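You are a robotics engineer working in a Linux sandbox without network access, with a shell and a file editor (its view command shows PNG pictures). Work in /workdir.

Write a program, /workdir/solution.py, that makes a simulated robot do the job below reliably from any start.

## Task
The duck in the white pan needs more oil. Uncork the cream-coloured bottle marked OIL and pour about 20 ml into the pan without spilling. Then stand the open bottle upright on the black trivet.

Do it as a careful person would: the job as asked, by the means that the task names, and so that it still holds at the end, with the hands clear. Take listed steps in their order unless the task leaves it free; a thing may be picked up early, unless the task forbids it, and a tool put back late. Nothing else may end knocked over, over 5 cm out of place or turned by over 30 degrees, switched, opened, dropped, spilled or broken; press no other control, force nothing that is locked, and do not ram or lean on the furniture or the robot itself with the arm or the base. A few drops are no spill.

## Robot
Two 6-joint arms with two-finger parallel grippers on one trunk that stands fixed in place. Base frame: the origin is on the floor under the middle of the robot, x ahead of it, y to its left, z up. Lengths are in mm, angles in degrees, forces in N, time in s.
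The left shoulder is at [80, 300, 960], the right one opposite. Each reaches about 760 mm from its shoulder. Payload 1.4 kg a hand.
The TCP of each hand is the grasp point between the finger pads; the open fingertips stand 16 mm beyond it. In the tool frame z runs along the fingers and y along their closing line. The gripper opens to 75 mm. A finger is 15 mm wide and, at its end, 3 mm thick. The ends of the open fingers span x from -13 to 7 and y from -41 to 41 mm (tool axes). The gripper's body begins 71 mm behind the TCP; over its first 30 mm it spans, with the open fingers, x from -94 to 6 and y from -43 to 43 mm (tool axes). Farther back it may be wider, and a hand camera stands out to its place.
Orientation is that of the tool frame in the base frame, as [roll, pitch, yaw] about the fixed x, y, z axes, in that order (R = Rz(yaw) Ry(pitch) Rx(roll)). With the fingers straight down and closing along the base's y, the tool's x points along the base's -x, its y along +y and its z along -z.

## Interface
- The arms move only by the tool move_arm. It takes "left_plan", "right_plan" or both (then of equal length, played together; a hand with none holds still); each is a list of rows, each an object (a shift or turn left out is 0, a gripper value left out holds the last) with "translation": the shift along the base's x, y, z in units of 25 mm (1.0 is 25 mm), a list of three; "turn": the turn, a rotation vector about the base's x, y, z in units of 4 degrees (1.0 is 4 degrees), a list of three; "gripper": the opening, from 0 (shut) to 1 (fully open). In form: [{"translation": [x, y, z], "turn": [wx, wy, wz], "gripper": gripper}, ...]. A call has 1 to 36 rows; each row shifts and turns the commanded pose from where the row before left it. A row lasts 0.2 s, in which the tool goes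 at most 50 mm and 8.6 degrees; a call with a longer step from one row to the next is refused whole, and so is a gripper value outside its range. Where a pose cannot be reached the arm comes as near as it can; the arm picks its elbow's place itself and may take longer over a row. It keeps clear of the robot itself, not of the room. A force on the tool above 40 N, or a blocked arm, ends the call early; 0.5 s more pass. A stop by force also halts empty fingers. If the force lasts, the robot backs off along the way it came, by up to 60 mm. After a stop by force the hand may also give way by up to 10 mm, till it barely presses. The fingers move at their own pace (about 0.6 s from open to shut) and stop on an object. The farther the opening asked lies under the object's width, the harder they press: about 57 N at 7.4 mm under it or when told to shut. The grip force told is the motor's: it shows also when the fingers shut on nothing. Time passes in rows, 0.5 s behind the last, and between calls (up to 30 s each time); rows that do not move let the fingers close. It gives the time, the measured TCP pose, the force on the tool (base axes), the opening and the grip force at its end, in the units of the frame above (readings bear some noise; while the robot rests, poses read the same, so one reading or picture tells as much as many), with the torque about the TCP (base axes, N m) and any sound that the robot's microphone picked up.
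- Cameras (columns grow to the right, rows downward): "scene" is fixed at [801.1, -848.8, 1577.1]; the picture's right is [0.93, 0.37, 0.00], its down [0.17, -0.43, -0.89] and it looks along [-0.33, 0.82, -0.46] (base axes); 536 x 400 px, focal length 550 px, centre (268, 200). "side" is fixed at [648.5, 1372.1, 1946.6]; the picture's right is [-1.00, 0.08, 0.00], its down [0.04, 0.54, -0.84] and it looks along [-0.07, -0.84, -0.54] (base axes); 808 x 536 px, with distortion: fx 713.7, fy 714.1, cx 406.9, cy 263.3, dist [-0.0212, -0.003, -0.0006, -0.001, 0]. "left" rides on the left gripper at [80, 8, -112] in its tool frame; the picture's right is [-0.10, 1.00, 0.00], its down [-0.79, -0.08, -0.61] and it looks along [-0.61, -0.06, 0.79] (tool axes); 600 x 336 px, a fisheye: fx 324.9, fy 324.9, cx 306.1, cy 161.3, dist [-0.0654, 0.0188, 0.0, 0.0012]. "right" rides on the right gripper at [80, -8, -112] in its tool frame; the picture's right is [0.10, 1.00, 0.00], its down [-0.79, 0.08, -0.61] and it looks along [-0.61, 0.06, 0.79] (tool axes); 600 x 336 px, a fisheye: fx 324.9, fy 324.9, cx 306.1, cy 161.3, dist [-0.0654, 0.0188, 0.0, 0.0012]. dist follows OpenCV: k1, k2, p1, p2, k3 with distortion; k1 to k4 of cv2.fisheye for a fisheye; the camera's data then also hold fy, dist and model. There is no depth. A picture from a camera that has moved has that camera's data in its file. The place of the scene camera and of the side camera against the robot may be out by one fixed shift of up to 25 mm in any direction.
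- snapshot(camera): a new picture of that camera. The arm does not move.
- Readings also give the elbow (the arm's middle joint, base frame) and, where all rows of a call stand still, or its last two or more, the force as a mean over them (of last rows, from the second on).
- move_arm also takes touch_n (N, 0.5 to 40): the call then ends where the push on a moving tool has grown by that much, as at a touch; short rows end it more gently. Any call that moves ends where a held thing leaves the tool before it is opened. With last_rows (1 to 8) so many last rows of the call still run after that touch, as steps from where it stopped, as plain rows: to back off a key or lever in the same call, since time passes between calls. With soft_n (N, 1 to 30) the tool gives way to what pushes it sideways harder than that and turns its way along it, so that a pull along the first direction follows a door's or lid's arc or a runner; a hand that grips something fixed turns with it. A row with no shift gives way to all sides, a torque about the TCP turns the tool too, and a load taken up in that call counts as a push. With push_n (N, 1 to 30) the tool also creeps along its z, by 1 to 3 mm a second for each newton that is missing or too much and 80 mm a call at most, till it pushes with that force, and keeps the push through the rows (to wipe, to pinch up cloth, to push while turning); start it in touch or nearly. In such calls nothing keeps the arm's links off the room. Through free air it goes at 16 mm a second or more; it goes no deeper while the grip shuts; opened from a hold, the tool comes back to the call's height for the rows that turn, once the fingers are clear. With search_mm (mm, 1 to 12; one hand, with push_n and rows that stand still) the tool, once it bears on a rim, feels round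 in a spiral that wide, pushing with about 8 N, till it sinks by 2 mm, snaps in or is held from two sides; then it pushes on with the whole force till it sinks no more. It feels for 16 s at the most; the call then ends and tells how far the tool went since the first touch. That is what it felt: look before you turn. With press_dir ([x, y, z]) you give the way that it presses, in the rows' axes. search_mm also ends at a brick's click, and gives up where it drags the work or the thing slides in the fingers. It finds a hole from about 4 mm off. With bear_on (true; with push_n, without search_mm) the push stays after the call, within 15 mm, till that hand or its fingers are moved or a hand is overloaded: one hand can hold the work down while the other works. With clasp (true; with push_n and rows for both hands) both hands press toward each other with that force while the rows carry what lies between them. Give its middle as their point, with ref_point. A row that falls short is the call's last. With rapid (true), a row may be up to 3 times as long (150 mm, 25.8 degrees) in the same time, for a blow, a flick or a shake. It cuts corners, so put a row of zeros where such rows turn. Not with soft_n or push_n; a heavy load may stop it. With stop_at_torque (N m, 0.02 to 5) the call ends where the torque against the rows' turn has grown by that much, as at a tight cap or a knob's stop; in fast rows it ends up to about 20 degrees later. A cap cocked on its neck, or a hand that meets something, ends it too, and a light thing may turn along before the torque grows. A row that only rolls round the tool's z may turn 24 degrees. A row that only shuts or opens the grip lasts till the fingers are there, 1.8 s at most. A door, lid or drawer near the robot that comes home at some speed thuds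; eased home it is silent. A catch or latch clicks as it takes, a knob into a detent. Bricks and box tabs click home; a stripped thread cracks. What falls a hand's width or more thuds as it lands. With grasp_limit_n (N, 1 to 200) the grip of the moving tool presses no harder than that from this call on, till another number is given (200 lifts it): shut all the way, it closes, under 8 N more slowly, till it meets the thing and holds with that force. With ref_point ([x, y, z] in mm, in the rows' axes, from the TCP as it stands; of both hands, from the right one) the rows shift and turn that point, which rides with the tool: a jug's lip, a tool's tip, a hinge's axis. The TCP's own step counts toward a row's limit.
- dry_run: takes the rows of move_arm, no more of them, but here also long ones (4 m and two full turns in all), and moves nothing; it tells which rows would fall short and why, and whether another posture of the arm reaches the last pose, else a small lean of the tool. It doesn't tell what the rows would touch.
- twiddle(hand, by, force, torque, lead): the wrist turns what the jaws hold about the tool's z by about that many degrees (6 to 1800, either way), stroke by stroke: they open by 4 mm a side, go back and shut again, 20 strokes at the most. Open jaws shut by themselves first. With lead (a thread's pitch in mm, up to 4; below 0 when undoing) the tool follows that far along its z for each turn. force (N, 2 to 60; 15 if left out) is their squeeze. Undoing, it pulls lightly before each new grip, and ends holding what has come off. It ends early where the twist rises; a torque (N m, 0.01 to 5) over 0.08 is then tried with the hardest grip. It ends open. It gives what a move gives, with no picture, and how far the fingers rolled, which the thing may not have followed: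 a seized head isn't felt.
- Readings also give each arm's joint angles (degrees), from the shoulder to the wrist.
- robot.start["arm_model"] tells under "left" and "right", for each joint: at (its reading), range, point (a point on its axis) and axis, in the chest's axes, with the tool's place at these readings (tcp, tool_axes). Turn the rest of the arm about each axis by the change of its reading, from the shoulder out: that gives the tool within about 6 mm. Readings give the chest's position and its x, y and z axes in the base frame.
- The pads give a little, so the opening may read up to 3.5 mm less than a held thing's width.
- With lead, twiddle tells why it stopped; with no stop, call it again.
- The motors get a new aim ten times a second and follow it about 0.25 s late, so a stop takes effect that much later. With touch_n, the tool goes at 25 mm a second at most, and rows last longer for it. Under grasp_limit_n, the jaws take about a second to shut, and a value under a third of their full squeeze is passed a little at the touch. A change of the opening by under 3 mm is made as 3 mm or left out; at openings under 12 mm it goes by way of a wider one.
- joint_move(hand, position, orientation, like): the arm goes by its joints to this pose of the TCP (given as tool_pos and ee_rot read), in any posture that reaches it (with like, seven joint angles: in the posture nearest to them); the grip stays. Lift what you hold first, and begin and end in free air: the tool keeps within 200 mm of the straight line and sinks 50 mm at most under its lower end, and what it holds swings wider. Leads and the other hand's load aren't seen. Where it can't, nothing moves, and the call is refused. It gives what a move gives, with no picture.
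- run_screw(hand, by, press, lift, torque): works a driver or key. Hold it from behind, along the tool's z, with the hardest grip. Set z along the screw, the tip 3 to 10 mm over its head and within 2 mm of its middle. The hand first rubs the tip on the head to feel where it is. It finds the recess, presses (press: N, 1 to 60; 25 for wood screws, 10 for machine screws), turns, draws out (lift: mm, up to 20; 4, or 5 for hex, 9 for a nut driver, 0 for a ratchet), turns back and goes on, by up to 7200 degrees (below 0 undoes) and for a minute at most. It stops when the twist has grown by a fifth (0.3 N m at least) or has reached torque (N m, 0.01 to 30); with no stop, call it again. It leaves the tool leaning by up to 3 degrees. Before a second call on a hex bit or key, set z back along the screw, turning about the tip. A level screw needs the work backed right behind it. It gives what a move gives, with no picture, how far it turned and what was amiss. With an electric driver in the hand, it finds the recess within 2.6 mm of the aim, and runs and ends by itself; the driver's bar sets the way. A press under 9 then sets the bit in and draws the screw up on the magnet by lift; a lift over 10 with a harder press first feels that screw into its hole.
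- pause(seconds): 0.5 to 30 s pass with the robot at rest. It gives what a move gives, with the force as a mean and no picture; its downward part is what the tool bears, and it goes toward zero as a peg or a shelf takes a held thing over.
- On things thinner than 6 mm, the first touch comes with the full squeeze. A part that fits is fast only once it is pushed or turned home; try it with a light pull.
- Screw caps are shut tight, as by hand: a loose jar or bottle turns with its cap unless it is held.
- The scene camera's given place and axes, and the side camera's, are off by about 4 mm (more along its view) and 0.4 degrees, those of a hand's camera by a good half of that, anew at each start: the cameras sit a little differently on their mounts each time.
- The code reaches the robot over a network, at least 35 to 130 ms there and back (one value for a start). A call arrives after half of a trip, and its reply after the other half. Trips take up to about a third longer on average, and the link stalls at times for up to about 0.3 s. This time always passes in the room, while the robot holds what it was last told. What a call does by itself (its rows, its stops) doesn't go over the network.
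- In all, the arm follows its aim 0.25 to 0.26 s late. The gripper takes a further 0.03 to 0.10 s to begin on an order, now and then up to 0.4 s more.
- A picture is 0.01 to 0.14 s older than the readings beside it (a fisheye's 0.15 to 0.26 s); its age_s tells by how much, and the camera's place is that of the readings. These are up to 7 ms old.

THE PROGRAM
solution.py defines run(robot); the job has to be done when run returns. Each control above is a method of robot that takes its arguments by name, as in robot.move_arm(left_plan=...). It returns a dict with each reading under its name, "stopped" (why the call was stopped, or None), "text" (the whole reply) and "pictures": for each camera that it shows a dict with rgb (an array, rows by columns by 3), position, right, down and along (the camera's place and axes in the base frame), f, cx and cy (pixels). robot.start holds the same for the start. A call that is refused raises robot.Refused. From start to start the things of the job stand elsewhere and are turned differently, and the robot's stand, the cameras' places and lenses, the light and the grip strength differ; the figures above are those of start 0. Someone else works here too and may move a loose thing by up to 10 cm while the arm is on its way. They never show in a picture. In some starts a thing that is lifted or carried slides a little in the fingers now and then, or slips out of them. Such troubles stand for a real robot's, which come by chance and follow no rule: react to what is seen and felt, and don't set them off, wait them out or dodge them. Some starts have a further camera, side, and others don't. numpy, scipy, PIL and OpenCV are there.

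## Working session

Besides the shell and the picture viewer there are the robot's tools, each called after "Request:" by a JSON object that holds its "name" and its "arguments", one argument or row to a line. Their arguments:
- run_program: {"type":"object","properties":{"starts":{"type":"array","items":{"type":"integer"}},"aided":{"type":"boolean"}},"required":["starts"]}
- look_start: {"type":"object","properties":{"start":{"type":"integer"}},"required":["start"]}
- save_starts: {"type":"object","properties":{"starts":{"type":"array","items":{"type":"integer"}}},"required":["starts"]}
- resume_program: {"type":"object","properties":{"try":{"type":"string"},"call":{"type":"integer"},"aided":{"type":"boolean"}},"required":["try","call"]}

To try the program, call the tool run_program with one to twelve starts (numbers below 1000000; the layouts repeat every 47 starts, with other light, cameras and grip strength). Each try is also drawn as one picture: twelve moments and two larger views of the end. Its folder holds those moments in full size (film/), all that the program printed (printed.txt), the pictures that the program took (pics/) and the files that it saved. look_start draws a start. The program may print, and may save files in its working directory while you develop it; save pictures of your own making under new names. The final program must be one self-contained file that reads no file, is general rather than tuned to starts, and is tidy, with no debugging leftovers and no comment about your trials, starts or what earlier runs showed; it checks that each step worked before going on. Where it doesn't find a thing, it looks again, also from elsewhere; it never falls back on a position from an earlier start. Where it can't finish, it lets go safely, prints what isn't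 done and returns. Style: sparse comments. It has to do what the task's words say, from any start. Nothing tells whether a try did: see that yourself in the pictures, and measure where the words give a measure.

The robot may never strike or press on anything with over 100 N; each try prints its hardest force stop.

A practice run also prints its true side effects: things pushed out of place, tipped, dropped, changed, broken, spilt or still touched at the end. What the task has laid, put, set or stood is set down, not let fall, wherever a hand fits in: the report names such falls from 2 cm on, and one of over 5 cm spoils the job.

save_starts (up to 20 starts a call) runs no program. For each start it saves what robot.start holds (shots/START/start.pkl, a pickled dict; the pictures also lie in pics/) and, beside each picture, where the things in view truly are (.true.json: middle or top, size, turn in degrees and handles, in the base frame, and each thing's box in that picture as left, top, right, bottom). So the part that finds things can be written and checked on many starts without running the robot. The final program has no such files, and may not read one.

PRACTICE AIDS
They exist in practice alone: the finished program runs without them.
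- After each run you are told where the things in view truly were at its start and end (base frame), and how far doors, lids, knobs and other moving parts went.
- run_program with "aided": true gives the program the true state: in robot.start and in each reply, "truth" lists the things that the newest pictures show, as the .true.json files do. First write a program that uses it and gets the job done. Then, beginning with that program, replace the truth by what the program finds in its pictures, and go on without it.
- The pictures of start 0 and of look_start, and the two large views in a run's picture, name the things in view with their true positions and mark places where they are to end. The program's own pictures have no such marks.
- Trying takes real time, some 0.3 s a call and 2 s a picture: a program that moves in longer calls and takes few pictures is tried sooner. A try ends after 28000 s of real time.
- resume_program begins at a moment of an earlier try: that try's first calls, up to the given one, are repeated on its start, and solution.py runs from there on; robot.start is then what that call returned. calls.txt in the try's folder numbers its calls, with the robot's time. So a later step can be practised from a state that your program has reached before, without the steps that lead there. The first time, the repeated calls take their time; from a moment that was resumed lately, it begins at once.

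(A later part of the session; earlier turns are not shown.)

Request:
{"name": "resume_program", "arguments": {
  "try": "059_start44",
  "call": 78
}}

```text
start 44: the program ran to its end; ended at 119 s after 14 calls; force stops 0; side effects: oil tipped; oil is still touched; picture: runs/065_start44/film.png
truly, at the start (base frame, mm): oil bottle middle [485.0, -102.0, 976.0], turned 115.0 degrees; shallow casserole pan middle [770.0, 40.0, 934.0], turned -90.0 degrees; trivet top [480.0, 192.0, 918.0], turned 63.0 degrees; trivet middle [480.0, 192.0, 909.0], turned 63.0 degrees; duck piece middle [668.0, 104.0, 924.0], turned -90.0 degrees; duck piece middle [698.0, 143.0, 924.0], turned -90.0 degrees; slotted turner middle [758.0, 367.0, 916.0], turned -2.0 degrees; cork stopper middle [485.0, -102.0, 1055.0], turned 115.0 degrees; duck piece middle [691.0, 106.0, 920.0], turned -90.0 degrees
truly, at the end (base frame, mm): oil bottle middle [449.0, -183.0, 1029.0], turned -172.0 degrees; shallow casserole pan middle [770.0, 40.0, 934.0], turned -90.0 degrees; trivet top [480.0, 192.0, 918.0], turned 63.0 degrees; cork stopper middle [427.0, -135.0, 1087.0], turned -173.0 degrees; right zone key middle [624.0, -100.0, 905.0], slid to -0.0 (shut 0.0, open 2.0); middle zone key middle [624.0, -45.0, 905.0], slid to -0.0 (shut 0.0, open 2.0); left zone key middle [624.0, 10.0, 905.0], slid to -0.0 (shut 0.0, open 2.0); duck piece middle [680.0, -40.0, 921.0], turned -90.0 degrees; duck piece middle [704.0, -58.0, 924.0], turned -90.0 degrees; duck piece middle [665.0, 14.0, 921.0], turned -90.0 degrees; duck piece middle [690.0, -4.0, 923.0], turned -90.0 degrees; duck piece middle [704.0, -20.0, 920.0], turned -90.0 degrees; top pan drawer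 unit pan drawer middle [639.0, -200.0, 776.0], slid to 0.0 (shut 0.0, open 635.0); spoon rest middle [743.0, -175.0, 915.0], turned -89.0 degrees; duck piece middle [728.0, -44.0, 922.0], turned -90.0 degrees; plus key middle [624.0, 75.0, 905.0], slid to -0.0 (shut 0.0, open 2.0)
truly, parts that move: right zone key slides from 0 (shut) to 2 (open) mm: -0 at the start, -0 to -0 on the way, -0 at the end; middle zone key slides from 0 (shut) to 2 (open) mm: -0 at the start, -0 to -0 on the way, -0 at the end; left zone key slides from 0 (shut) to 2 (open) mm: -0 at the start, -0 to -0 on the way, -0 at the end; plus key slides from 0 (shut) to 2 (open) mm: -0 at the start, -0 to -0 on the way, -0 at the end; minus key slides from 0 (shut) to 2 (open) mm: -0 at the start, -0 to -0 on the way, -0 at the end; top pan drawer unit pan drawer slides from 0 (shut) to 635 (open) mm: 0 at the start, 0 to 0 on the way, 0 at the end
0.54 TCP [ -7.9  -2.7 162.2]
0.55 TCP [ -6.2   1.6 170.1]
gap 24.8
4 24.8  | 10 24.8  | 12 24.8  | 14 24.8  | 16 24.8  | 18 24.8  | 20 24.8  | 22 24.8  | 24 0.0 stopped in row 8 (left hand): the held thing left the tool; the commanded pose is now the measured one | False
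gap 0.0
```

```bash
cd /workdir/dev && cat >> t74.py <<'EOF'
print('---')
from collections import Counter
print(Counter((int(r[7][0]),r[6]) for r in rows if r[7]).most_common())
for r in rows:
    if r[6]=='True' and abs(float(r[8][0])-float(r[9][-1]))>0.25: print('%s deeper %d moves %d back %.1f height %.1f side %.1f'%r[:6],*r[6:])
EOF
python t74.py | sed -n '/---/,$p'; cd ..; python - <<'EOF'
import cv2,numpy as np,glob
ims=[cv2.resize(cv2.imread(sorted(glob.glob('runs/%s_start44/film/*.png'%d))[-1]),None,fx=1,fy=1) for d in ('064',)]
f=cv2.imread('runs/064_start44/film.png'); cv2.imwrite('dev/v.png',f[600:])
EOF
grep -A22 "> pull" runs/057_start330/log.txt | grep -E "left [0-9]|pull" | cut -c1-150 | head -30
```

```text
---
[((18, 'True'), 15), ((22, 'True'), 11), ((26, 'True'), 10), ((24, 'True'), 10), ((14, 'True'), 9), ((20, 'True'), 8), ((16, 'True'), 8), ((28, 'True'), 2), ((30, 'True'), 2), ((10, 'True'), 1), ((12, 'True'), 1), ((22, 'False'), 1), ((10, 'False'), 1), ((16, 'False'), 1), ((18, 'False'), 1)]
050_start58 deeper 0 moves 2 back 5.4 height 168.9 side 0.2 True ['28'] ['25.1'] ['24.7', '24.7']
050_start68 deeper 0 moves 3 back 6.3 height 167.5 side -1.2 True ['22'] ['25.0'] ['24.6', '24.6']
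053_start193 deeper 0 moves 1 back 5.5 height 169.5 side 0.4 True ['20'] ['24.8'] ['25.2', '25.2']
053_start207 deeper 0 moves 1 back 5.9 height 168.4 side 0.4 True ['26'] ['25.1'] ['24.8', '24.8']
053_start210 deeper 0 moves 1 back 6.7 height 171.5 side -0.7 True ['18'] ['24.5'] ['24.8', '24.8']
056_start295 deeper 2 moves 1 back 5.1 height 166.5 side 0.4 True ['30'] ['25.0'] ['24.7', '24.7']
056_start297 deeper 0 moves 1 back 5.6 height 171.1 side 0.0 True ['14'] ['24.5'] ['24.5', '24.8']
057_start355 deeper 0 moves 1 back 5.9 height 169.5 side 0.8 True ['28'] ['24.5'] ['24.8', '24.8']
  51.5 > pull
  52.6      left 2/4 [ 398.3  -70.4 1177.1] head -76 pitch 19.1 gap 24.8 F [-5.3, 2.0, -7.1] q [ 39.  10.  75.  28.  55. -34.] [-1. -4. 29.]
  55.2      left 10/10 [ 398.   -70.5 1177.3] head -76 pitch 20.0 gap 24.8 F [4.1, -2.1, 1.6] q [ 39.  11.  74.  30.  56. -34.] [-0. -4. 28.]
  57.9      left 10/12 [ 400.7  -72.6 1175.2] head -76 pitch 19.9 gap 24.8 F [1.1, -0.1, -2.8] q [ 39.  11.  73.  30.  55. -34.] [-3. -2. 31.]
  60.6      left 10/14 [ 400.1  -73.6 1172.9] head -76 pitch 20.1 gap 24.8 F [4.1, -1.5, -0.3] q [ 39.  11.  74.  30.  56. -34.] [-2. -1. 33.]
  62.8      left 10/16 [ 379.5  -68.9 1308.6] head -78 pitch 2.7 gap 0.0 F [0.5, 0.8, -0.4] q [ 39.   7.  64.  22.  51. -34.] 
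  62.8 < pull False
  62.8 > grip left 75
  66.1      left 6/1 [ 364.8    6.3 1348.3] head -78 pitch 3.0 gap 74.9 F [-1.3, 1.0, -5.1] q [ 29.   2.  57.  35.  41. -34.] 
  87.1 > pull
  88.1      left 2/4 [ 395.3  -73.5 1184.3] head -75 pitch 19.1 gap 24.8 F [0.8, 1.0, -5.9] q [ 40.  10.  74.  29.  57. -33.] 
  90.9      left 10/10 [ 396.3  -71.7 1186.7] head -75 pitch 20.1 gap 24.8 F [4.3, -3.0, 0.3] q [ 40.  11.  71.  32.  58. -34.] 
  93.5      left 10/12 [ 397.   -73.3 1184.3] head -75 pitch 20.0 gap 24.8 F [-1.4, 1.4, -5.9] q [ 40.  11.  72.  31.  58. -34.] 
  96.2      left 10/14 [ 398.   -73.2 1182.5] head -75 pitch 20.2 gap 24.8 F [7.1, -5.0, 4.9] q [ 40.  11.  72.  31.  57. -34.] 
  98.9      left 10/16 [ 397.   -72.5 1181.6] head -75 pitch 20.3 gap 24.8 F [7.8, -4.5, 4.2] q [ 40.  11.  72.  31.  57. -34.] 
 101.2      left 10/18 [ 367.4  -64.2 1331.5] head -77 pitch 1.0 gap 0.0 F [-0.3, 0.3, 0.3] q [ 40.   6.  61.  24.  53. -33.] 
 101.2 < pull False
 101.2 > grip left 75
 104.5      left 6/1 [ 352.8   10.2 1367.5] head -77 pitch 1.3 gap 74.9 F [-0.5, -0.2, -2.0] q [ 30.   1.  55.  36.  43. -33.] 
 123.7 > pull
 124.8      left 2/4 [ 396.9  -74.4 1181.6] head -76 pitch 18.6 gap 24.8 F [-6.9, 4.9, -11.3] q [ 40.  10.  74.  28.  56. -33.] 
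 127.5      left 10/10 [ 396.5  -73.6 1184. ] head -76 pitch 19.1 gap 24.8 F [3.2, -2.2, 0.2] q [ 40.  10.  73.  30.  56. -34.] 
 130.2      left 10/12 [ 397.9  -74.2 1183.1] head -76 pitch 18.9 gap 24.8 F [4.8, -4.5, 2.7] q [ 40.  11.  73.  29.  56. -34.] 
 132.8      left 10/14 [ 398.2  -76.1 1182.4] head -76 pitch 19.0 gap 24.8 F [7.3, -4.9, 3.9] q [ 40.  11.  73.  29.  56. -33.] 
 135.5      left 10/16 [ 398.9  -74.9 1179.8] head -76 pitch 18.8 gap 24.8 F [7.7, -5.7, 4.2] q [ 39.  11.  74.  28.  56. -33.] 
 138.2      left 10/18 [ 397.8  -76.  1179.1] head -76 pitch 19.3 gap 24.8 F [8.7, -4.7, 3.9] q [ 40.  11.  73.  29.  56. -33.] 
 140.8      left 10/20 [ 399.7  -75.3 1179.5] head -76 pitch 19.3 gap 24.8 F [6.3, -3.0, 4.3] q [ 40.  11.  73.  29.  56. -33.] 
 143.5      left 10/22 [ 399.8  -74.6 1177.7] head -76 pitch 19.5 gap 24.8 F [4.6, -4.1, 3.2] q [ 40.  11.  74.  29.  56. -33.] 
 146.8      left 12/24 [ 399.3  -76.8 1180.5] head -76 pitch 19.1 gap 24.8 F [7.6, -5.4, 5.0] q [ 40.  11.  73.  29.  56. -33.] 
 149.8      left 12/26 [ 393.4  -75.9 1211.3] head -76 pitch 14.4 gap 24.8 F [3.5, -3.1, 5.4] q [ 40.   9.  73.  26.  54. -34.] 
```

View /workdir/dev/v.png

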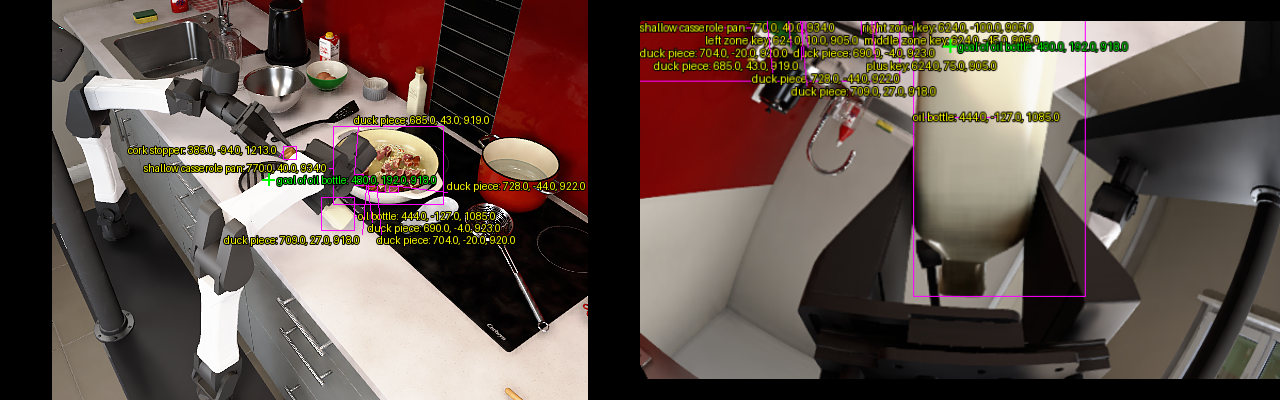

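```bash
cd /workdir && ./build.sh && md5sum solution.py dev/solution_059.py && wc -l solution.py parts/* && ls dev | head -150 && cat build.sh
```

```text
bddac9605c5b70e7e57e086ccdda36a1  solution.py
bddac9605c5b70e7e57e086ccdda36a1  dev/solution_059.py
  1139 solution.py
   155 parts/1_geo.py
   384 parts/2_vision.py
    98 parts/3_motion.py
   502 parts/4_job.py
  2278 total
base.py
bott.png
cam.py
corked.pkl
counter.py
crops.pkl
ducks.pkl
dump.py
exp.py
exp.sh
exp1.py
exp2.py
fits.py
fl.py
fs.py
held.pkl
held2.pkl
held_set.py
kin.py
layouts.npy
lib.py
mkc.py
mkh.py
mkp.py
mkprobe.py
mkw.py
mont.py
nopour.py
onset.py
opt.py
p_pull.py
parts_v1
parts_v2
parts_v3
parts_v4
parts_v5
parts_v6
parts_v7
pc
pour.sh
probe.py
quick.py
rim.py
rims.pkl
rp
scan.py
scan2.py
scene0.png
scene1.png
sets.pkl
show.py
side0.png
skew.py
solution_036.py
solution_059.py
stress.py
stress2.py
sum.sh
t1.py
t10.py
t11.py
t12.py
t13.py
t14.py
t15.py
t16.py
t17.py
t18.py
t19.py
t2.py
t20.py
t21.py
t22.py
t23.pkl
t23.py
t24.py
t25.py
t26.py
t27.py
t28.py
t29.pkl
t29.py
t3.py
t30.py
t31.py
t32.py
t33.py
t34.py
t35.py
t36.py
t37.py
t38.pkl
t38.py
t39.py
t4.py
t40.py
t41.py
t42.py
t43.py
t44.py
t45.py
t46.py
t47.py
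t48.py
t49.py
t5.py
t50.py
t51.py
t52.py
t53.py
t54.py
t55.py
t56.py
t57.py
t58.py
t59.py
t6.py
t60.py
t61.py
t62.py
t63.py
t64.py
t65.py
t66.py
t67.pkl
t67.py
t68.py
t69.py
t7.py
t70.py
t71.py
t72.py
t73.py
t74.py
t8.py
t9.py
table.py
trace.py
v.png
v1.png
v_prev.png
watch
z.py
z2.py
#!/bin/bash
cd /workdir; cat parts/*.py "$@" > solution.py; python -c "exec(open('solution.py').read())"
```

```bash
cd /workdir && cat parts/4_job.py
```

```text
# ---------------------------------------------------------------- the job

class Job:
    """The right hand holds the bottle; the left draws the cork and lends its camera."""

    def __init__(self, robot):
        self.arms = Arms(robot)
        self.cameras = [name for name in robot.start["pictures"] if name not in self.arms.chain]
        self.trivet = self.pan = None
        self.rim = None  # the middle of the pan's rim in the right arm's readings
        self.held = None  # the bottle's pose in the right hand
        self.cork = None  # the corked bottle's pose in the left hand
        self.stance = None  # the bottle's pose as the right arm read it while it stood on the counter
        self.skew = 0.0  # how much farther the right hand is rolled than it reads
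        self.open = self.poured = False

    def vantage(self, hand, place, back, height=1110):
        """A pose from which the hand's camera looks down on a place."""
        chain = self.arms.chain[hand]
        outward = 1 if hand == "right" else -1
        headings = bearing(place - chain.shoulder) + outward * np.array([0, 15, 30, 45])
        poses = [(place * [1, 1, 0] - back * level(heading) + height * UP, hand_axes(heading, pitch))
                 for pitch in (58, 54, 50, 44) for heading in headings]
        return next((pose for pose in poses if chain.margin(pose) > 9), poses[-4])

    def survey(self):
        """Note where the fixed cameras see the trivet and the pan; gives the places where they see the bottle."""
        views = [self.arms.look(name) for name in self.cameras]
        trivets = [place for score, place in map(find_trivet, views) if score > 0.6]
        pans = [place for score, place in map(find_pan, views) if score > 0.7]
        self.trivet = np.mean(trivets, 0) if trivets else self.trivet
        self.pan = np.mean(pans, 0) if pans else self.pan
        return [pose[0] for score, pose in sorted(map(search_bottle, views), key=lambda found: -found[0]) if score > 0.3]

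    def home_in(self, hand, bottle, aim, measure, tolerance):
        """Move to aim(bottle) and look, till the hand is where it should be; gives the bottle as last seen."""
        for attempt in range(4):
            self.arms.go(0.6, True, **{hand: aim(bottle)})
            score, bottle = measure(self.arms.look(hand), bottle)
            if score < 0.4:
                break
            if np.linalg.norm(aim(bottle)[0] - self.arms.pose(hand)[0]) < tolerance + 1.5 * attempt:
                return bottle
        return None

    # ------------------------------------------------------------ taking and setting down the bottle

    def find_bottle(self):
        arms = self.arms
        elsewhere = [(np.array([470, y, 0]), 1160) for y in (-150, 50, -350)]
        for place, height in [(place, 1110) for place in self.survey()] + elsewhere:
            for _ in range(3):
                arms.swing(right=self.vantage("right", place, 150, height))
                score, bottle = search_bottle(arms.look("right"))
                if score < 0.33:
                    break
                if apart(bottle[0], place) < 50 and height == 1110:
                    return bottle
                place, height = bottle[0], 1110
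        raise Trouble("the bottle was not found")

    def take_bottle(self):
        for _ in range(5):
            place, axes = self.find_bottle()
            yaw = bearing(axes[:, 0])
            bottle = place, rotation(yaw * UP)
            if self.grasp(bottle, max(yaw + np.arange(0, 360, 90), key=lambda heading: self.ease(bottle, heading))):
                return
        raise Trouble("the bottle could not be taken")

    def ease(self, bottle, heading):
        chain = self.arms.chain["right"]
        if level(heading) @ unit(bottle[0] - chain.shoulder) < 0.3:
            return -100
        over_trivet = self.trivet is not None and apart(bottle[0] - 130 * level(heading), self.trivet) < TRIVET_RADIUS + 35
        return chain.margin(*(approach(bottle, heading, stage) for stage in (OVER, BEFORE, NEAR, GRIP))) - 20 * over_trivet

    def sight(self, view, guess):
        return measure_open(view, guess) if self.open else measure_corked(view, guess, 50, (0, 90), 4)

    def grasp(self, bottle, heading):
        arms = self.arms
        arms.go(right=approach(bottle, heading, OVER))
        if self.sight(arms.look("right"), bottle)[0] < 0.4:
            return False
        seen = self.home_in("right", bottle, lambda seen: approach(seen, heading, BEFORE), self.sight, 15)
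        if seen is None:
            arms.go(0.6, right=approach(bottle, heading, OVER))
            return False
        arms.go(0.6, True, right=approach(seen, heading, NEAR))
        return self.pick_up(seen, heading)

    def pick_up(self, bottle, heading):
        """With the open hand at the standing bottle: grip and lift it, or else withdraw."""
        arms = self.arms
        seen = self.home_in("right", bottle, lambda seen: approach(seen, heading, GRIP),
                            lambda view, guess: measure_close(view, BOTTLE, guess), 4)
        if seen and 39 < arms.grip("right", 0) < 52:
            self.held = inverse(hold(*GRIP, 90 * (arms.gap("right") > 45.7)))
            self.check_hold()
            self.stance = self.bottle()
            self.skew = np.degrees((UP - self.stance[1][:, 2]) @ arms.pose("right")[1][:, 1])
            with suppress(Stopped):
                arms.play({"right": arms.strain("right", UP)}, [0, BOTTLE_WEIGHT])
                arms.shift(0.5, right=(90 * UP, np.zeros(3)))
                if self.holding():
                    return True
            self.lower_bottle()
            self.held = None
        arms.grip("right", 75)
        self.withdraw(seen or bottle, heading)
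        return False

    def withdraw(self, bottle, heading):
        for stage in (NEAR, BEFORE, OVER):
            place, axes = approach(bottle, heading, stage)
            self.arms.go(0.6, right=(np.r_[place[:2], max(place[2], self.arms.pose("right")[0][2])], axes))

    def holding(self, width=37):
        """Whether the right hand has the bottle by its body, or by any part over the given width."""
        return self.held is not None and self.arms.gap("right") > width

    def check_hold(self):
        """See how the bottle sits in the hand."""
        if not self.holding(15):
            raise Trouble("the bottle has slipped out of the hand")
        if not self.holding():
            self.held = compose(self.held, ((inverse(self.held)[0][2] - NECK_HEIGHT) * UP, np.eye(3)))
        score, held = measure_held(self.arms.look("right"), self.held)
        if score > 0.35:
            self.held = held

    def held_well(self, slide):
        """Whether it has slid no more than this, and the oil will miss the lower finger and be seen."""
        self.check_hold()
        x, _, z = self.held[0] + LIP_HEIGHT * self.held[1][:, 2]
        return inverse(self.held)[0][2] < GRIP[1] + slide and 0.93 * z - x > 40 and 80 - x < 1.51 * (z + 112)

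    def secure(self, slide=10):
        """Take the bottle, or grip it anew if it sits badly."""
        if not self.holding(15):
            self.arms.grip("right", 75)
            self.take_bottle()
        elif not self.held_well(slide):
            self.regrip()

    def regrip(self):
        bottle, heading = self.stand_on_counter()
        if not self.pick_up(bottle, heading):
            self.take_again(bottle, heading)

    def take_again(self, bottle, heading):
        if not any(self.grasp(bottle, heading) for _ in range(4)):
            raise Trouble("the bottle could not be gripped anew")

    def bottle(self):
        return compose(self.arms.pose("right"), self.held)

    def upright(self, heading):
        """The axes that the right arm reads for the truly upright bottle, with the hand at this heading."""
        return rotation((heading - bearing(self.stance[1] @ self.held[1][2])) * UP) @ self.stance[1]

    def over(self, foot, height):
        """The hand's pose with the bottle upright, this high over a place."""
        heading, sag = bearing(foot - self.arms.chain["right"].shoulder), self.stance[0][2] - COUNTER_Z
        return compose((foot + (sag + height) * UP, self.upright(heading)), inverse(self.held))

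    def lower_bottle(self):
        if self.holding(15):
            with suppress(Stopped):
                self.arms.lower("right", 130)

    def release_bottle(self):
        """Let go of the bottle that stands; gives its pose and the hand's heading."""
        arms = self.arms
        arms.play({"right": arms.strain("right", -UP)}, [0, 0.4 * BOTTLE_WEIGHT])
        heading = bearing(arms.pose("right")[1][:, 2])
        bottle, self.held = (self.bottle()[0], self.upright(heading)), None
        arms.grip("right", 75)
        return bottle, heading

    def stand_on_counter(self):
        foot = np.r_[self.stance[0][:2], COUNTER_Z]
        if self.trivet is not None:
            foot[1] = min(foot[1], self.trivet[1] - 2 * TRIVET_RADIUS)
        self.arms.go(0.8, right=self.over(foot, 110))
        with suppress(Stopped):
            self.arms.go(0.6, True, right=self.over(foot, 25))
        self.lower_bottle()
        return self.release_bottle()

    # ------------------------------------------------------------ the cork

    def uncork(self):
        arms = self.arms
        low = {hand: arms.pose(hand) for hand in arms.chain if arms.pose(hand)[0][2] < 1000}
        if low:
            arms.go(**{hand: (place * [1, 1, 0] + 1030 * UP, axes) for hand, (place, axes) in low.items()})
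        station = np.array([400.0, -90, 1178]), rotation(29 * level(235))  # where both arms pull with little friction
        for deeper in (0, 2, 4, 2, 7, 4):
            self.secure()
            with suppress(Stopped):
                arms.go(1, True, right=compose(station, hold(GRIP[0], GRIP[1] - CORK_HEIGHT, GRIP[2], 94)))
            if not self.holding():
                continue
            self.open = self.pinch(deeper) and self.pull()
            if self.open:
                return self.put_cork_down()
            self.release_cork()
        raise Trouble("the cork could not be drawn")

    def pinch(self, deeper):
        """Take hold of the cork, with the left hand squarely opposite the right."""
        arms, bottle = self.arms, self.bottle()
        opposite = bearing(self.held[1][2]) + 180

        def aim(back):
            grip = hold(PINCH[0] - deeper + back, PINCH[1] + back / 8 - deeper / 2, PINCH[2], opposite)
            return lambda bottle: compose(bottle, grip)

        arms.swing(left=aim(150)(bottle))
        bottle = self.home_in("left", bottle, aim(80), lambda view, guess: measure_corked(view, guess, 60), 12)
        bottle = bottle and self.home_in("left", bottle, aim(25), lambda view, guess: measure_close(view, CORKED, guess), 5)
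        if not bottle:
            return False
        arms.go(0.5, True, left=aim(0)(bottle))
        self.cork = compose(inverse(arms.pose("left")), bottle)
        return 20 < arms.grip("left", 0) < 30

    def pull(self):
        """Tug the hands apart, harder each time, in such a way that the soft wrists stay as they are."""
        arms, slack, taut = self.arms, 4, False
        axis = compose(arms.pose("left"), self.cork)[1][:, 2]
        start = {hand: arms.pose(hand)[0] for hand in arms.chain}
        strains = {"left": arms.strain("left", axis), "right": arms.strain("right", -self.bottle()[1][:, 2])}
        # Both hands also rise with the pull, so that the bottle's recoil stays clear of the counter.
        paths = {hand: lambda n, strain=strain: (strain(n)[0] + n * UP, strain(n)[1]) for hand, strain in strains.items()}
        for force in range(10, 47, 2):
            rise = np.linspace(slack, force, np.clip(force // 4, 5, 7))
            try:
                if not taut:
                    arms.play(paths, [0, slack / 2, slack])
                arms.play(paths, np.r_[rise, force, rise[::-1]], rapid=force > 34)
                taut = True
            except Stopped:
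                taut = False
            left, right = (arms.pose(hand)[0] - start[hand] for hand in ("left", "right"))
            gripping = arms.gap("left") > 18 and self.holding()
            if "pop" in arms.reading["text"] or gripping and (left - right) @ axis > 30:
                return True
            if not gripping:
                break
            if not taut:
                arms.shift(0.5, **dict.fromkeys(start, (-(left + right) / 2, np.zeros(3))))
        if taut:
            arms.play(paths, [slack, slack / 2, 0])
        return False

    def release_cork(self):
        self.cork = None
        self.arms.grip("left", 75)
        self.arms.shift(0.6, left=(40 * UP - 80 * self.arms.pose("left")[1][:, 2], np.zeros(3)))

    def put_cork_down(self):
        """Stand the cork on a bare spot of the counter, left of the trivet."""
        arms = self.arms
        if self.holding():
            arms.go(0.7, right=(np.array([430.0, -190, 1085]), hand_axes(40, GRIP[2])))
        with suppress(Stopped):
            anchor = self.stance[0] * [1, 1, 0] + [0, 200, TRIVET_Z] if self.trivet is None else self.trivet
            arms.swing(left=self.vantage("left", anchor + [20, 170, 0], 180))
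            view = arms.look("left")
            score, seen = find_trivet(view, self.trivet)
            if score > 0.6:
                anchor = self.trivet = seen
            spots = [anchor + [x, y, COUNTER_Z - TRIVET_Z] for y in (200, 240, 280) for x in (10, 40, 70)]
            spot = min(spots, key=lambda spot: max(clutter(view, spot), 0.03))
            spot[2] = max(COUNTER_Z, spot[2])
            axes = hand_axes(bearing(spot - arms.chain["left"].shoulder), PINCH[2] + 2)
            arms.go(left=(spot + 120 * UP, axes))
            arms.go(0.5, True, left=(spot + 68 * UP, axes))
            if arms.gap("left") > 18:
                arms.lower("left", 110)
        if arms.gap("left") < 18:
            print("The cork has slipped out of the hand.")
        self.cork = None
        arms.grip("left", 60)
        arms.shift(0.5, left=(80 * UP - 30 * arms.pose("left")[1][:, 2], np.zeros(3)))
        arms.grip("left", 75)

    # ------------------------------------------------------------ pouring

    def find_pan(self):
        """Look for the pan with the fixed cameras and, while its place is unknown, with the left hand's."""
        arms = self.arms
        pans = [place for score, place in (find_pan(arms.look(name)) for name in self.cameras) if score > 0.45]
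        if pans and (self.pan is None or min(apart(place, self.pan) for place in pans) > 30):
            self.pan = np.mean(pans, 0)
        for y in (-100, -300, 100):
            if self.pan is None:
                arms.swing(left=self.vantage("left", np.array([800, y, 0]), 580, 1180))
                score, place = find_pan(arms.look("left"))
                self.pan = np.r_[place[:2], PAN_RIM_Z] if score > 0.55 else None
        if self.pan is None:
            raise Trouble("the pan was not found")
        self.rim = self.pan + (self.stance[0][2] - COUNTER_Z) * UP

    def over_pan(self, tilt, spot):
        """The hand's pose with the tilted bottle at a spot's height over the rim and its lip, once level, over that spot."""
        spot, tipped = self.rim + spot, np.radians(min(tilt, FIRST_TILT))
        z = spot[2] + 25 * np.sin(tipped) + self.held[0][0] * np.cos(tipped)
        shoulder = self.arms.chain["right"].shoulder * [1, 1, 0]
        heading, pitch = bearing(spot - shoulder), GRIP[2] - 4
        reach = min(apart(spot, shoulder), 728 - max(z - 1050, 0))  # a stretched arm is unsteady
        lip = hand_axes(heading - 8, pitch, -90) @ (self.held[0] + LIP_HEIGHT * self.held[1][:, 2])
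        return shoulder + reach * level(heading) - lip * [1, 1, 0] + z * UP, hand_axes(heading - 8, pitch, self.skew - tilt)

    def tilt(self):
        return lean(self.bottle()[1][:, 2]) + self.skew

    def roll(self, angle):
        arms = self.arms
        place, axes = arms.pose("right")
        try:
            arms.play({"right": lambda s: (np.zeros(3), rotation(-s * axes[:, 2]))}, [0, angle, angle])
        except Stopped:  # the hand sags after a stop
            arms.go(0.5, right=(place, axes @ rotation(-angle * UP)))
            arms.wait(1)

    def watch(self, before=None):
        """How much stirs under the lip, whether the pan has got more oil since a picture before, and the last picture."""
        views = []
        for _ in range(5):
            views.append(self.arms.look("right"))
            time.sleep(0.05)
        wetter = before is not None and yellowing(before, views[-1], self.rim) > 0.06
        return np.median(flicker(views, self.bottle())), wetter, views[-1]

    def pour(self):
        self.find_trivet()
        for slide in (10, 14, 14, 18, 18, 18):
            with suppress(Stopped):
                self.secure(slide)
                self.tip_over_pan(slide)
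                if not self.poured:
                    self.regrip()
            if self.poured:
                return
        raise Trouble("the bottle could not be held steady over the pan")

    def tip_over_pan(self, slide):
        arms = self.arms
        self.find_pan()
        arms.go(0.8, right=self.over_pan(0, NEAR_SIDE + 10 * UP))
        if not self.held_well(slide):
            return
        self.find_pan()
        arms.go(0.6, right=self.over_pan(0, NEAR_SIDE))
        spot = NEAR_SIDE
        try:
            arms.follow({"right": lambda s: self.over_pan(FIRST_TILT * s, NEAR_SIDE)}, 0.6, 2)
            if not self.held_well(slide):
                return
            score, rim = measure_rim(arms.look("right"), self.rim)
            self.rim, spot = rim if score > 0.35 else self.rim, BARE_SPOT
            for above in (15, 6, 0):  # coming from above, the joints' friction helps to carry the arm
                place, axes = self.over_pan(FIRST_TILT, spot + above * UP)
                shift, turn = difference(arms.pose("right"), (place, axes))
                arms.shift(0.4, 1, right=(shift - np.clip(shift[2], 0, 8) * UP, turn))
            if self.held_well(slide):
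                self.dose()
        finally:
            top, up_first = self.tilt(), np.array([3, 3, 0.8])
            arms.follow({"right": lambda s: self.over_pan(top * (1 - s), spot + (ASIDE - spot) * s ** up_first)}, 1, 0)

    def dose(self):
        """Tip the bottle little by little till oil shows, then to the angle beyond the first drops that lets out the dose."""
        arms, first = self.arms, None
        stir, _, view = self.watch()
        stirs = [stir]
        while self.tilt() < 105:
            self.roll(0.5)
            stir, wetter, view = self.watch(view)
            stream, dripped = np.clip(3 * np.median(stirs), 10, 14), first is not None
            stirs.append(stir)
            if not (wetter or stir > stream):
                first = None
            elif not dripped:
                first = self.tilt()
            if wetter or dripped and stir > stream:
                full = first + DOSE_TILT * arms.gap("right")
                self.roll(full - self.tilt())
                end = arms.reading["t"] + DOSE_TIME
                if full - self.tilt() > 0.7:
                    self.roll(full - self.tilt())
                stir, wetter, view = self.watch(view)
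                if wetter or stir > stream:
                    self.poured = True
                    arms.wait(0.5)
                    return time.sleep(max(0, end - arms.reading["t"]))
                first = None
        raise Trouble("no oil came")

    # ------------------------------------------------------------ the trivet

    def find_trivet(self):
        """Look at the trivet with the left hand's camera, going elsewhere if it is not in view."""
        arms = self.arms
        known = [] if self.trivet is None else [self.trivet]
        for place in known + [np.array([450, y, TRIVET_Z]) for y in (150, 0, 300, -150)]:
            for _ in range(2):
                pose = self.vantage("left", place + [0, 50, 0], 180)
                if np.linalg.norm(arms.pose("left")[0] - pose[0]) > 40:
                    arms.swing(left=pose)
                score, seen = find_trivet(arms.look("left"), place)
                if score < 0.6:
                    break
                if apart(seen, place) < 60:
                    self.trivet = seen
                    return
                place = seen
        raise Trouble("the trivet was not found")

    def miss(self, bottle, camera="left"):
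        """The level way from the bottle's foot to the trivet's middle, and the bottle, each if the camera sees it."""
        view = self.arms.look(camera)
        found, trivet = find_trivet(view, self.trivet)
        score, seen = measure_open(view, bottle)
        seen = seen if score > 0.3 else None
        return (trivet - (seen or bottle)[0]) * [1, 1, 0] if found > 0.5 else None, seen

    def land(self):
        """Bring the bottle down on the trivet; gives whether it may be let go."""
        arms = self.arms
        outward = (self.trivet - arms.chain["right"].shoulder) * [1, 1, 0]
        short = unit(outward) * np.clip(np.linalg.norm(outward) - 660, 0, 40)  # the arm's reach ends there
        foot = np.r_[self.trivet[:2], TRIVET_Z] - short
        arms.go(right=self.over(foot, 100))
        self.check_hold()
        for _ in range(3):
            with suppress(Trouble):
                arms.go(0.6, True, right=self.over(foot, 25))
            if not self.holding():
                self.lower_bottle()
                return True
            miss, _ = self.miss(self.bottle())
            if miss is None or np.linalg.norm(miss) > 80:
                break
            if np.linalg.norm(miss - short) < 30:
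                self.lower_bottle()
                miss, _ = self.miss(self.bottle())
                if miss is None or np.linalg.norm(miss) < 50 or not self.holding():
                    return True
                break
            foot = foot + miss - short
        arms.go(0.6, right=self.over(foot, 100))
        arms.go(right=self.over(foot - [0, 220, 0], 100))
        return False

    def stand_on_trivet(self):
        for _ in range(4):
            self.check_hold()
            self.find_trivet()
            try:
                if not self.land():
                    continue
            except Stopped:
                continue
            bottle, heading = self.release_bottle()
            self.withdraw(bottle, heading)
            sights = [self.miss(bottle, camera) for camera in self.arms.chain]
            misses = [np.linalg.norm(miss) for miss, seen in sights if miss is not None and seen]
            if not misses:
                raise Trouble("the bottle is not seen standing on the trivet")
            if min(misses) < TRIVET_RADIUS - 30:
                return
            self.take_again(bottle, heading)
        raise Trouble("the bottle could not be brought onto the trivet")

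    def let_go(self):
        """Set down whatever the hands still hold."""
        if self.cork is not None:
            (self.put_cork_down if self.open else self.release_cork)()
        if self.holding(15):
            self.check_hold()
            self.withdraw(*self.stand_on_counter())


def run(robot):
    job = Job(robot)
    steps = [("uncork the bottle", job.uncork), ("pour the oil", job.pour),
             ("stand the bottle on the trivet", job.stand_on_trivet)]
    try:
        while steps:
            steps[0][1]()
            steps.pop(0)
    except (Trouble, robot.Refused) as trouble:
        print("Not done: %s (%s)." % (", ".join(name for name, _ in steps), trouble))
        try:
            job.let_go()
        except (Trouble, robot.Refused) as trouble:
            print("The hands could not be emptied (%s)." % trouble)
```

```bash
cd /workdir && cat parts/3_motion.py parts/1_geo.py
```

```text
# ---------------------------------------------------------------- motion

def steps_of(path, marks):
    poses = [path(mark) for mark in marks]
    return list(map(difference, poses, poses[1:]))


class Arms:
    """Moves by the measured pose, so that sag and friction are made up for."""

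    def __init__(self, robot):
        self.robot, self.reading = robot, robot.start
        self.chain = {hand: Chain(robot.start, hand) for hand in ("left", "right")}
        self.mount = {hand: mount_error(View(robot.start["pictures"][hand], self.pose(hand), self.gap(hand)))
                      for hand in self.chain}

    def pose(self, hand):
        return (np.array(self.reading[hand + "_tool_pos"]),
                Rotation.from_euler("xyz", self.reading[hand + "_ee_rot"], degrees=True).as_matrix())

    def joints(self, hand):
        return np.array(self.reading[hand + "_joint angles"])[Chain.JOINTS]

    def gap(self, hand):
        return self.reading[hand + "_finger_gap"]

    def look(self, camera):
        picture = self.robot.snapshot(camera=camera)["pictures"][camera]
        if camera not in self.chain:
            return View(picture)
        picture["position"] = picture["position"] + self.pose(camera)[1] @ self.mount[camera]
        return View(picture, self.pose(camera), self.gap(camera))

    def wait(self, seconds):
        self.reading = self.robot.pause(seconds=seconds)

    def play(self, paths, marks, **options):
        """Step the command along paths (hand: function from a mark to a pose), a row from mark to mark."""
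        plans = {hand + "_plan": [{"translation": (shift / 25).tolist(), "turn": (turn / 4).tolist()}
                                  for shift, turn in steps_of(path, marks)] for hand, path in paths.items()}
        for first in range(0, len(marks) - 1, 36):
            self.reading = self.robot.move_arm(**{key: rows[first:first + 36] for key, rows in plans.items()}, **options)
            if self.reading["stopped"]:
                raise Stopped("a move was %s" % self.reading["stopped"])

    def follow(self, paths, pace, rest):
        """Play paths from 0 to 1 with a soft start and end."""
        size = 8 / pace * max(max(np.linalg.norm(shift) / 40, np.linalg.norm(turn) / 7)
                              for path in paths.values() for shift, turn in steps_of(path, np.linspace(0, 1, 9)))
        count = 1 if size < 0.35 else int(np.ceil(size + 1.5))
        shares = np.minimum(np.minimum(np.arange(1, count + 1), np.arange(count, 0, -1)), 2.5)
        self.play(paths, np.r_[0, np.cumsum(shares) / shares.sum(), np.ones(rest)])

    def shift(self, pace=1.0, rest=0, **moves):
        """Shift and turn the commanded poses, hand=(shift, turn)."""
        self.follow({hand: lambda s, move=move: (s * move[0], rotation(s * move[1]))
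                     for hand, move in moves.items()}, pace, rest)

    def go(self, pace=1.0, exact=False, **targets):
        """Move straight to the poses, hand=pose; with exact, correct what is left and come to rest."""
        for attempt in range(4 if exact else 1):
            errors = {hand: difference(self.pose(hand), target) for hand, target in targets.items()}
            if attempt and all(np.linalg.norm(shift) < 3 and np.linalg.norm(turn) < 1 for shift, turn in errors.values()):
                break
            self.shift(pace, rest=int(exact), **errors)
        if exact and any(np.linalg.norm(self.pose(hand)[0] - target[0]) > 15 for hand, target in targets.items()):
            raise Trouble("a hand did not get where it should")

    def swing(self, **targets):
        """Move to the poses by turning the joints evenly, which keeps them off their limits."""
        paths = {}
        for hand, target in targets.items():
            chain, start, end = self.chain[hand], self.joints(hand), self.chain[hand].solve(target)
            if end is None:
                raise Trouble("a pose is out of reach")
            paths[hand] = lambda s, chain=chain, start=start, end=end: chain.forward(start + s * (end - start))[0]
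        self.follow(paths, 1.0, 1)

    def strain(self, hand, force):
        return self.chain[hand].strain(self.joints(hand), force)

    def grip(self, hand, opening):
        self.reading = self.robot.move_arm(**{hand + "_plan": [{"gripper": opening / 75}, {"translation": [0, 0, 0]}]})
        return self.gap(hand)

    def lower(self, hand, depth):
        """Go down in small steps till the hand no longer follows."""
        start, axes = self.pose(hand)
        heights = [start[2]]
        while start[2] - heights[-1] < depth:
            shift, turn = difference(self.pose(hand), (start, axes))
            self.shift(**{hand: (np.r_[0.7 * shift[:2], -6], 0.7 * turn)})
            heights.append(self.pose(hand)[0][2])
            if len(heights) > 4 and heights[-4] - heights[-1] < 6:
                return
        raise Trouble("nothing was met on the way down")


"""Uncork the oil bottle, pour about 20 ml into the pan, stand the bottle on the trivet.

Lengths are in mm and angles in degrees, in the base frame. A pose is (position, rotation matrix).
"""
import time
from contextlib import suppress
from functools import cached_property
from itertools import product

import cv2
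import numpy as np
from scipy.ndimage import gaussian_filter, maximum_filter, minimum_filter
from scipy.spatial.transform import Rotation

UP = np.array([0.0, 0.0, 1.0])
COUNTER_Z = 900.0
TRIVET_Z, TRIVET_RADIUS = 918.0, 90.0
PAN_RIM_Z, PAN_RADIUS, PAN_DEPTH = 963.0, 150.0, 54.0
NECK_HEIGHT, LIP_HEIGHT, CORK_HEIGHT = 136.0, 152.0, 161.0  # over the bottle's foot
BOTTLE_WEIGHT = 3.0  # N
# Grips on the standing bottle: (TCP short of its axis, TCP over its foot, pitch of the fingers).
GRIP = 6.0, 87.0, 14.0  # as low as leaves the lip in view of the hand's camera
PINCH = 5.5, 169.0, 42.0  # on the cork, clear of the lip and of the other hand
OVER, BEFORE, NEAR = (90, 205, 40), (62, 155, 31), (30, 114, 20)  # the way to GRIP
# From the middle of the pan's rim: where the hand's camera has the rim in view, where the oil falls beside
# the duck, and where the hand is out of the way of what spatters.
NEAR_SIDE, BARE_SPOT, ASIDE = np.array([[-70.0, -55, 50], [-28, -8, 40], [-200, -60, 120]])
FIRST_TILT = 76.0  # no oil comes yet
# 20 ml run out at this tilt beyond the first drops (per mm of the gripped width) in this many seconds.
DOSE_TILT, DOSE_TIME = 0.1, 2.0


class Trouble(Exception):
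    """A step of the job did not work."""


class Stopped(Trouble):
    """A move ended early."""


# ---------------------------------------------------------------- geometry

def unit(v):
    return v / (np.linalg.norm(v, axis=-1, keepdims=True) + 1e-12)


def rotation(vector):
    return Rotation.from_rotvec(vector, degrees=True).as_matrix()


def rotvec(matrix):
    return Rotation.from_matrix(matrix).as_rotvec(degrees=True)


def level(heading):
    return np.array([np.cos(np.radians(heading)), np.sin(np.radians(heading)), 0.0])


def bearing(v):
    return np.degrees(np.arctan2(v[1], v[0]))


def lean(axis):
    return np.degrees(np.arccos(np.clip(axis[2], -1, 1)))


def hand_axes(heading, pitch, roll=0.0):
    """Tool axes with the fingers pointing along heading and pitch degrees below level."""
    z = level(heading) * np.cos(np.radians(pitch)) - UP * np.sin(np.radians(pitch))
    y = level(heading + 90)
    return np.column_stack([np.cross(y, z), y, z]) @ rotation(roll * UP)


def hold(back, height, pitch, heading=0.0):
    """The hand's pose in the frame of a standing thing."""
    return height * UP - back * level(heading), hand_axes(heading, pitch)


def compose(outer, inner):
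    return outer[0] + outer[1] @ inner[0], outer[1] @ inner[1]


def inverse(pose):
    return -pose[1].T @ pose[0], pose[1].T


def approach(bottle, heading, stage):
    """The hand's pose at a stage of its way to the bottle, square to the face that is nearest to heading."""
    return compose(bottle, hold(*stage, 90 * round(bearing(level(heading) @ bottle[1]) / 90)))


def difference(start, end):
    return end[0] - start[0], rotvec(end[1] @ start[1].T)


def apart(a, b):
    return np.linalg.norm((a - b)[:2])


class Chain:
    """Kinematics of one arm."""

    JOINTS = [0, 1, 3, 4, 5, 6]
    STIFFNESS = np.array([80.0, 80.0, 80.0, 10.0, 10.0, 10.0])  # N m / rad

    def __init__(self, start, hand):
        model, chest = start["arm_model"][hand], np.array(start["chest position"])
        self.zero = np.array(model["at"])[self.JOINTS]
        self.limits = np.array(model["range"])[self.JOINTS]
        self.points = np.array(model["point"])[self.JOINTS] + chest
        self.axes = unit(np.array(model["axis"])[self.JOINTS])
        self.tool = (np.array(model["tcp"]) + chest,
                     Rotation.from_matrix(np.array(model["tool_axes"]).T).as_matrix())
        self.shoulder = self.points[0]

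    def forward(self, q):
        """The tool pose and the Jacobian (shift rows, then turn rows, per radian)."""
        link, points, axes = (np.zeros(3), np.eye(3)), [], []
        for point, axis, angle in zip(self.points, self.axes, q - self.zero):
            points.append(link[0] + link[1] @ point)
            axes.append(link[1] @ axis)
            turn = rotation(axis * angle)
            link = compose(link, (point - turn @ point, turn))
        tool = compose(link, self.tool)
        return tool, np.vstack([np.cross(axes, tool[0] - points).T, np.transpose(axes)])

    def solve(self, pose):
        """Joint angles for a pose, or None."""
        q, scale = np.array([0.0, 20, 110, 0, 90, 0]), np.array([1, 1, 1, 200, 200, 200.0])
        for _ in range(30):
            (p, axes), jacobian = self.forward(q)
            error = scale * np.r_[pose[0] - p, np.radians(rotvec(pose[1] @ axes.T))]
            if np.linalg.norm(error) < 0.5:
                return q
            jacobian = scale[:, None] * jacobian
            step = np.degrees(np.linalg.solve(jacobian.T @ jacobian + 25 * np.eye(6), jacobian.T @ error))
            q = np.clip(q + step * min(1, 20 / np.abs(step).max()), *self.limits.T)
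        return None

    def margin(self, *poses):
        """Degrees left to the nearest joint limit, straight elbow or folded wrist; below 0 if out of reach."""
        least = 90.0
        for pose in poses:
            q = self.solve(pose)
            if q is None:
                return -1.0
            least = min(least, *(q - self.limits[:, 0]), *(self.limits[:, 1] - q), q[2] - 32, 80 - abs(q[4] - 90))
        return least

    def strain(self, q, force):
        """As a function of n, the command with which the soft joints put out n times this force at the TCP."""
        give = np.degrees(self.forward(q)[1][:3].T @ force / 1000 / self.STIFFNESS)
        return lambda n: self.forward(q + n * give)[0]
```

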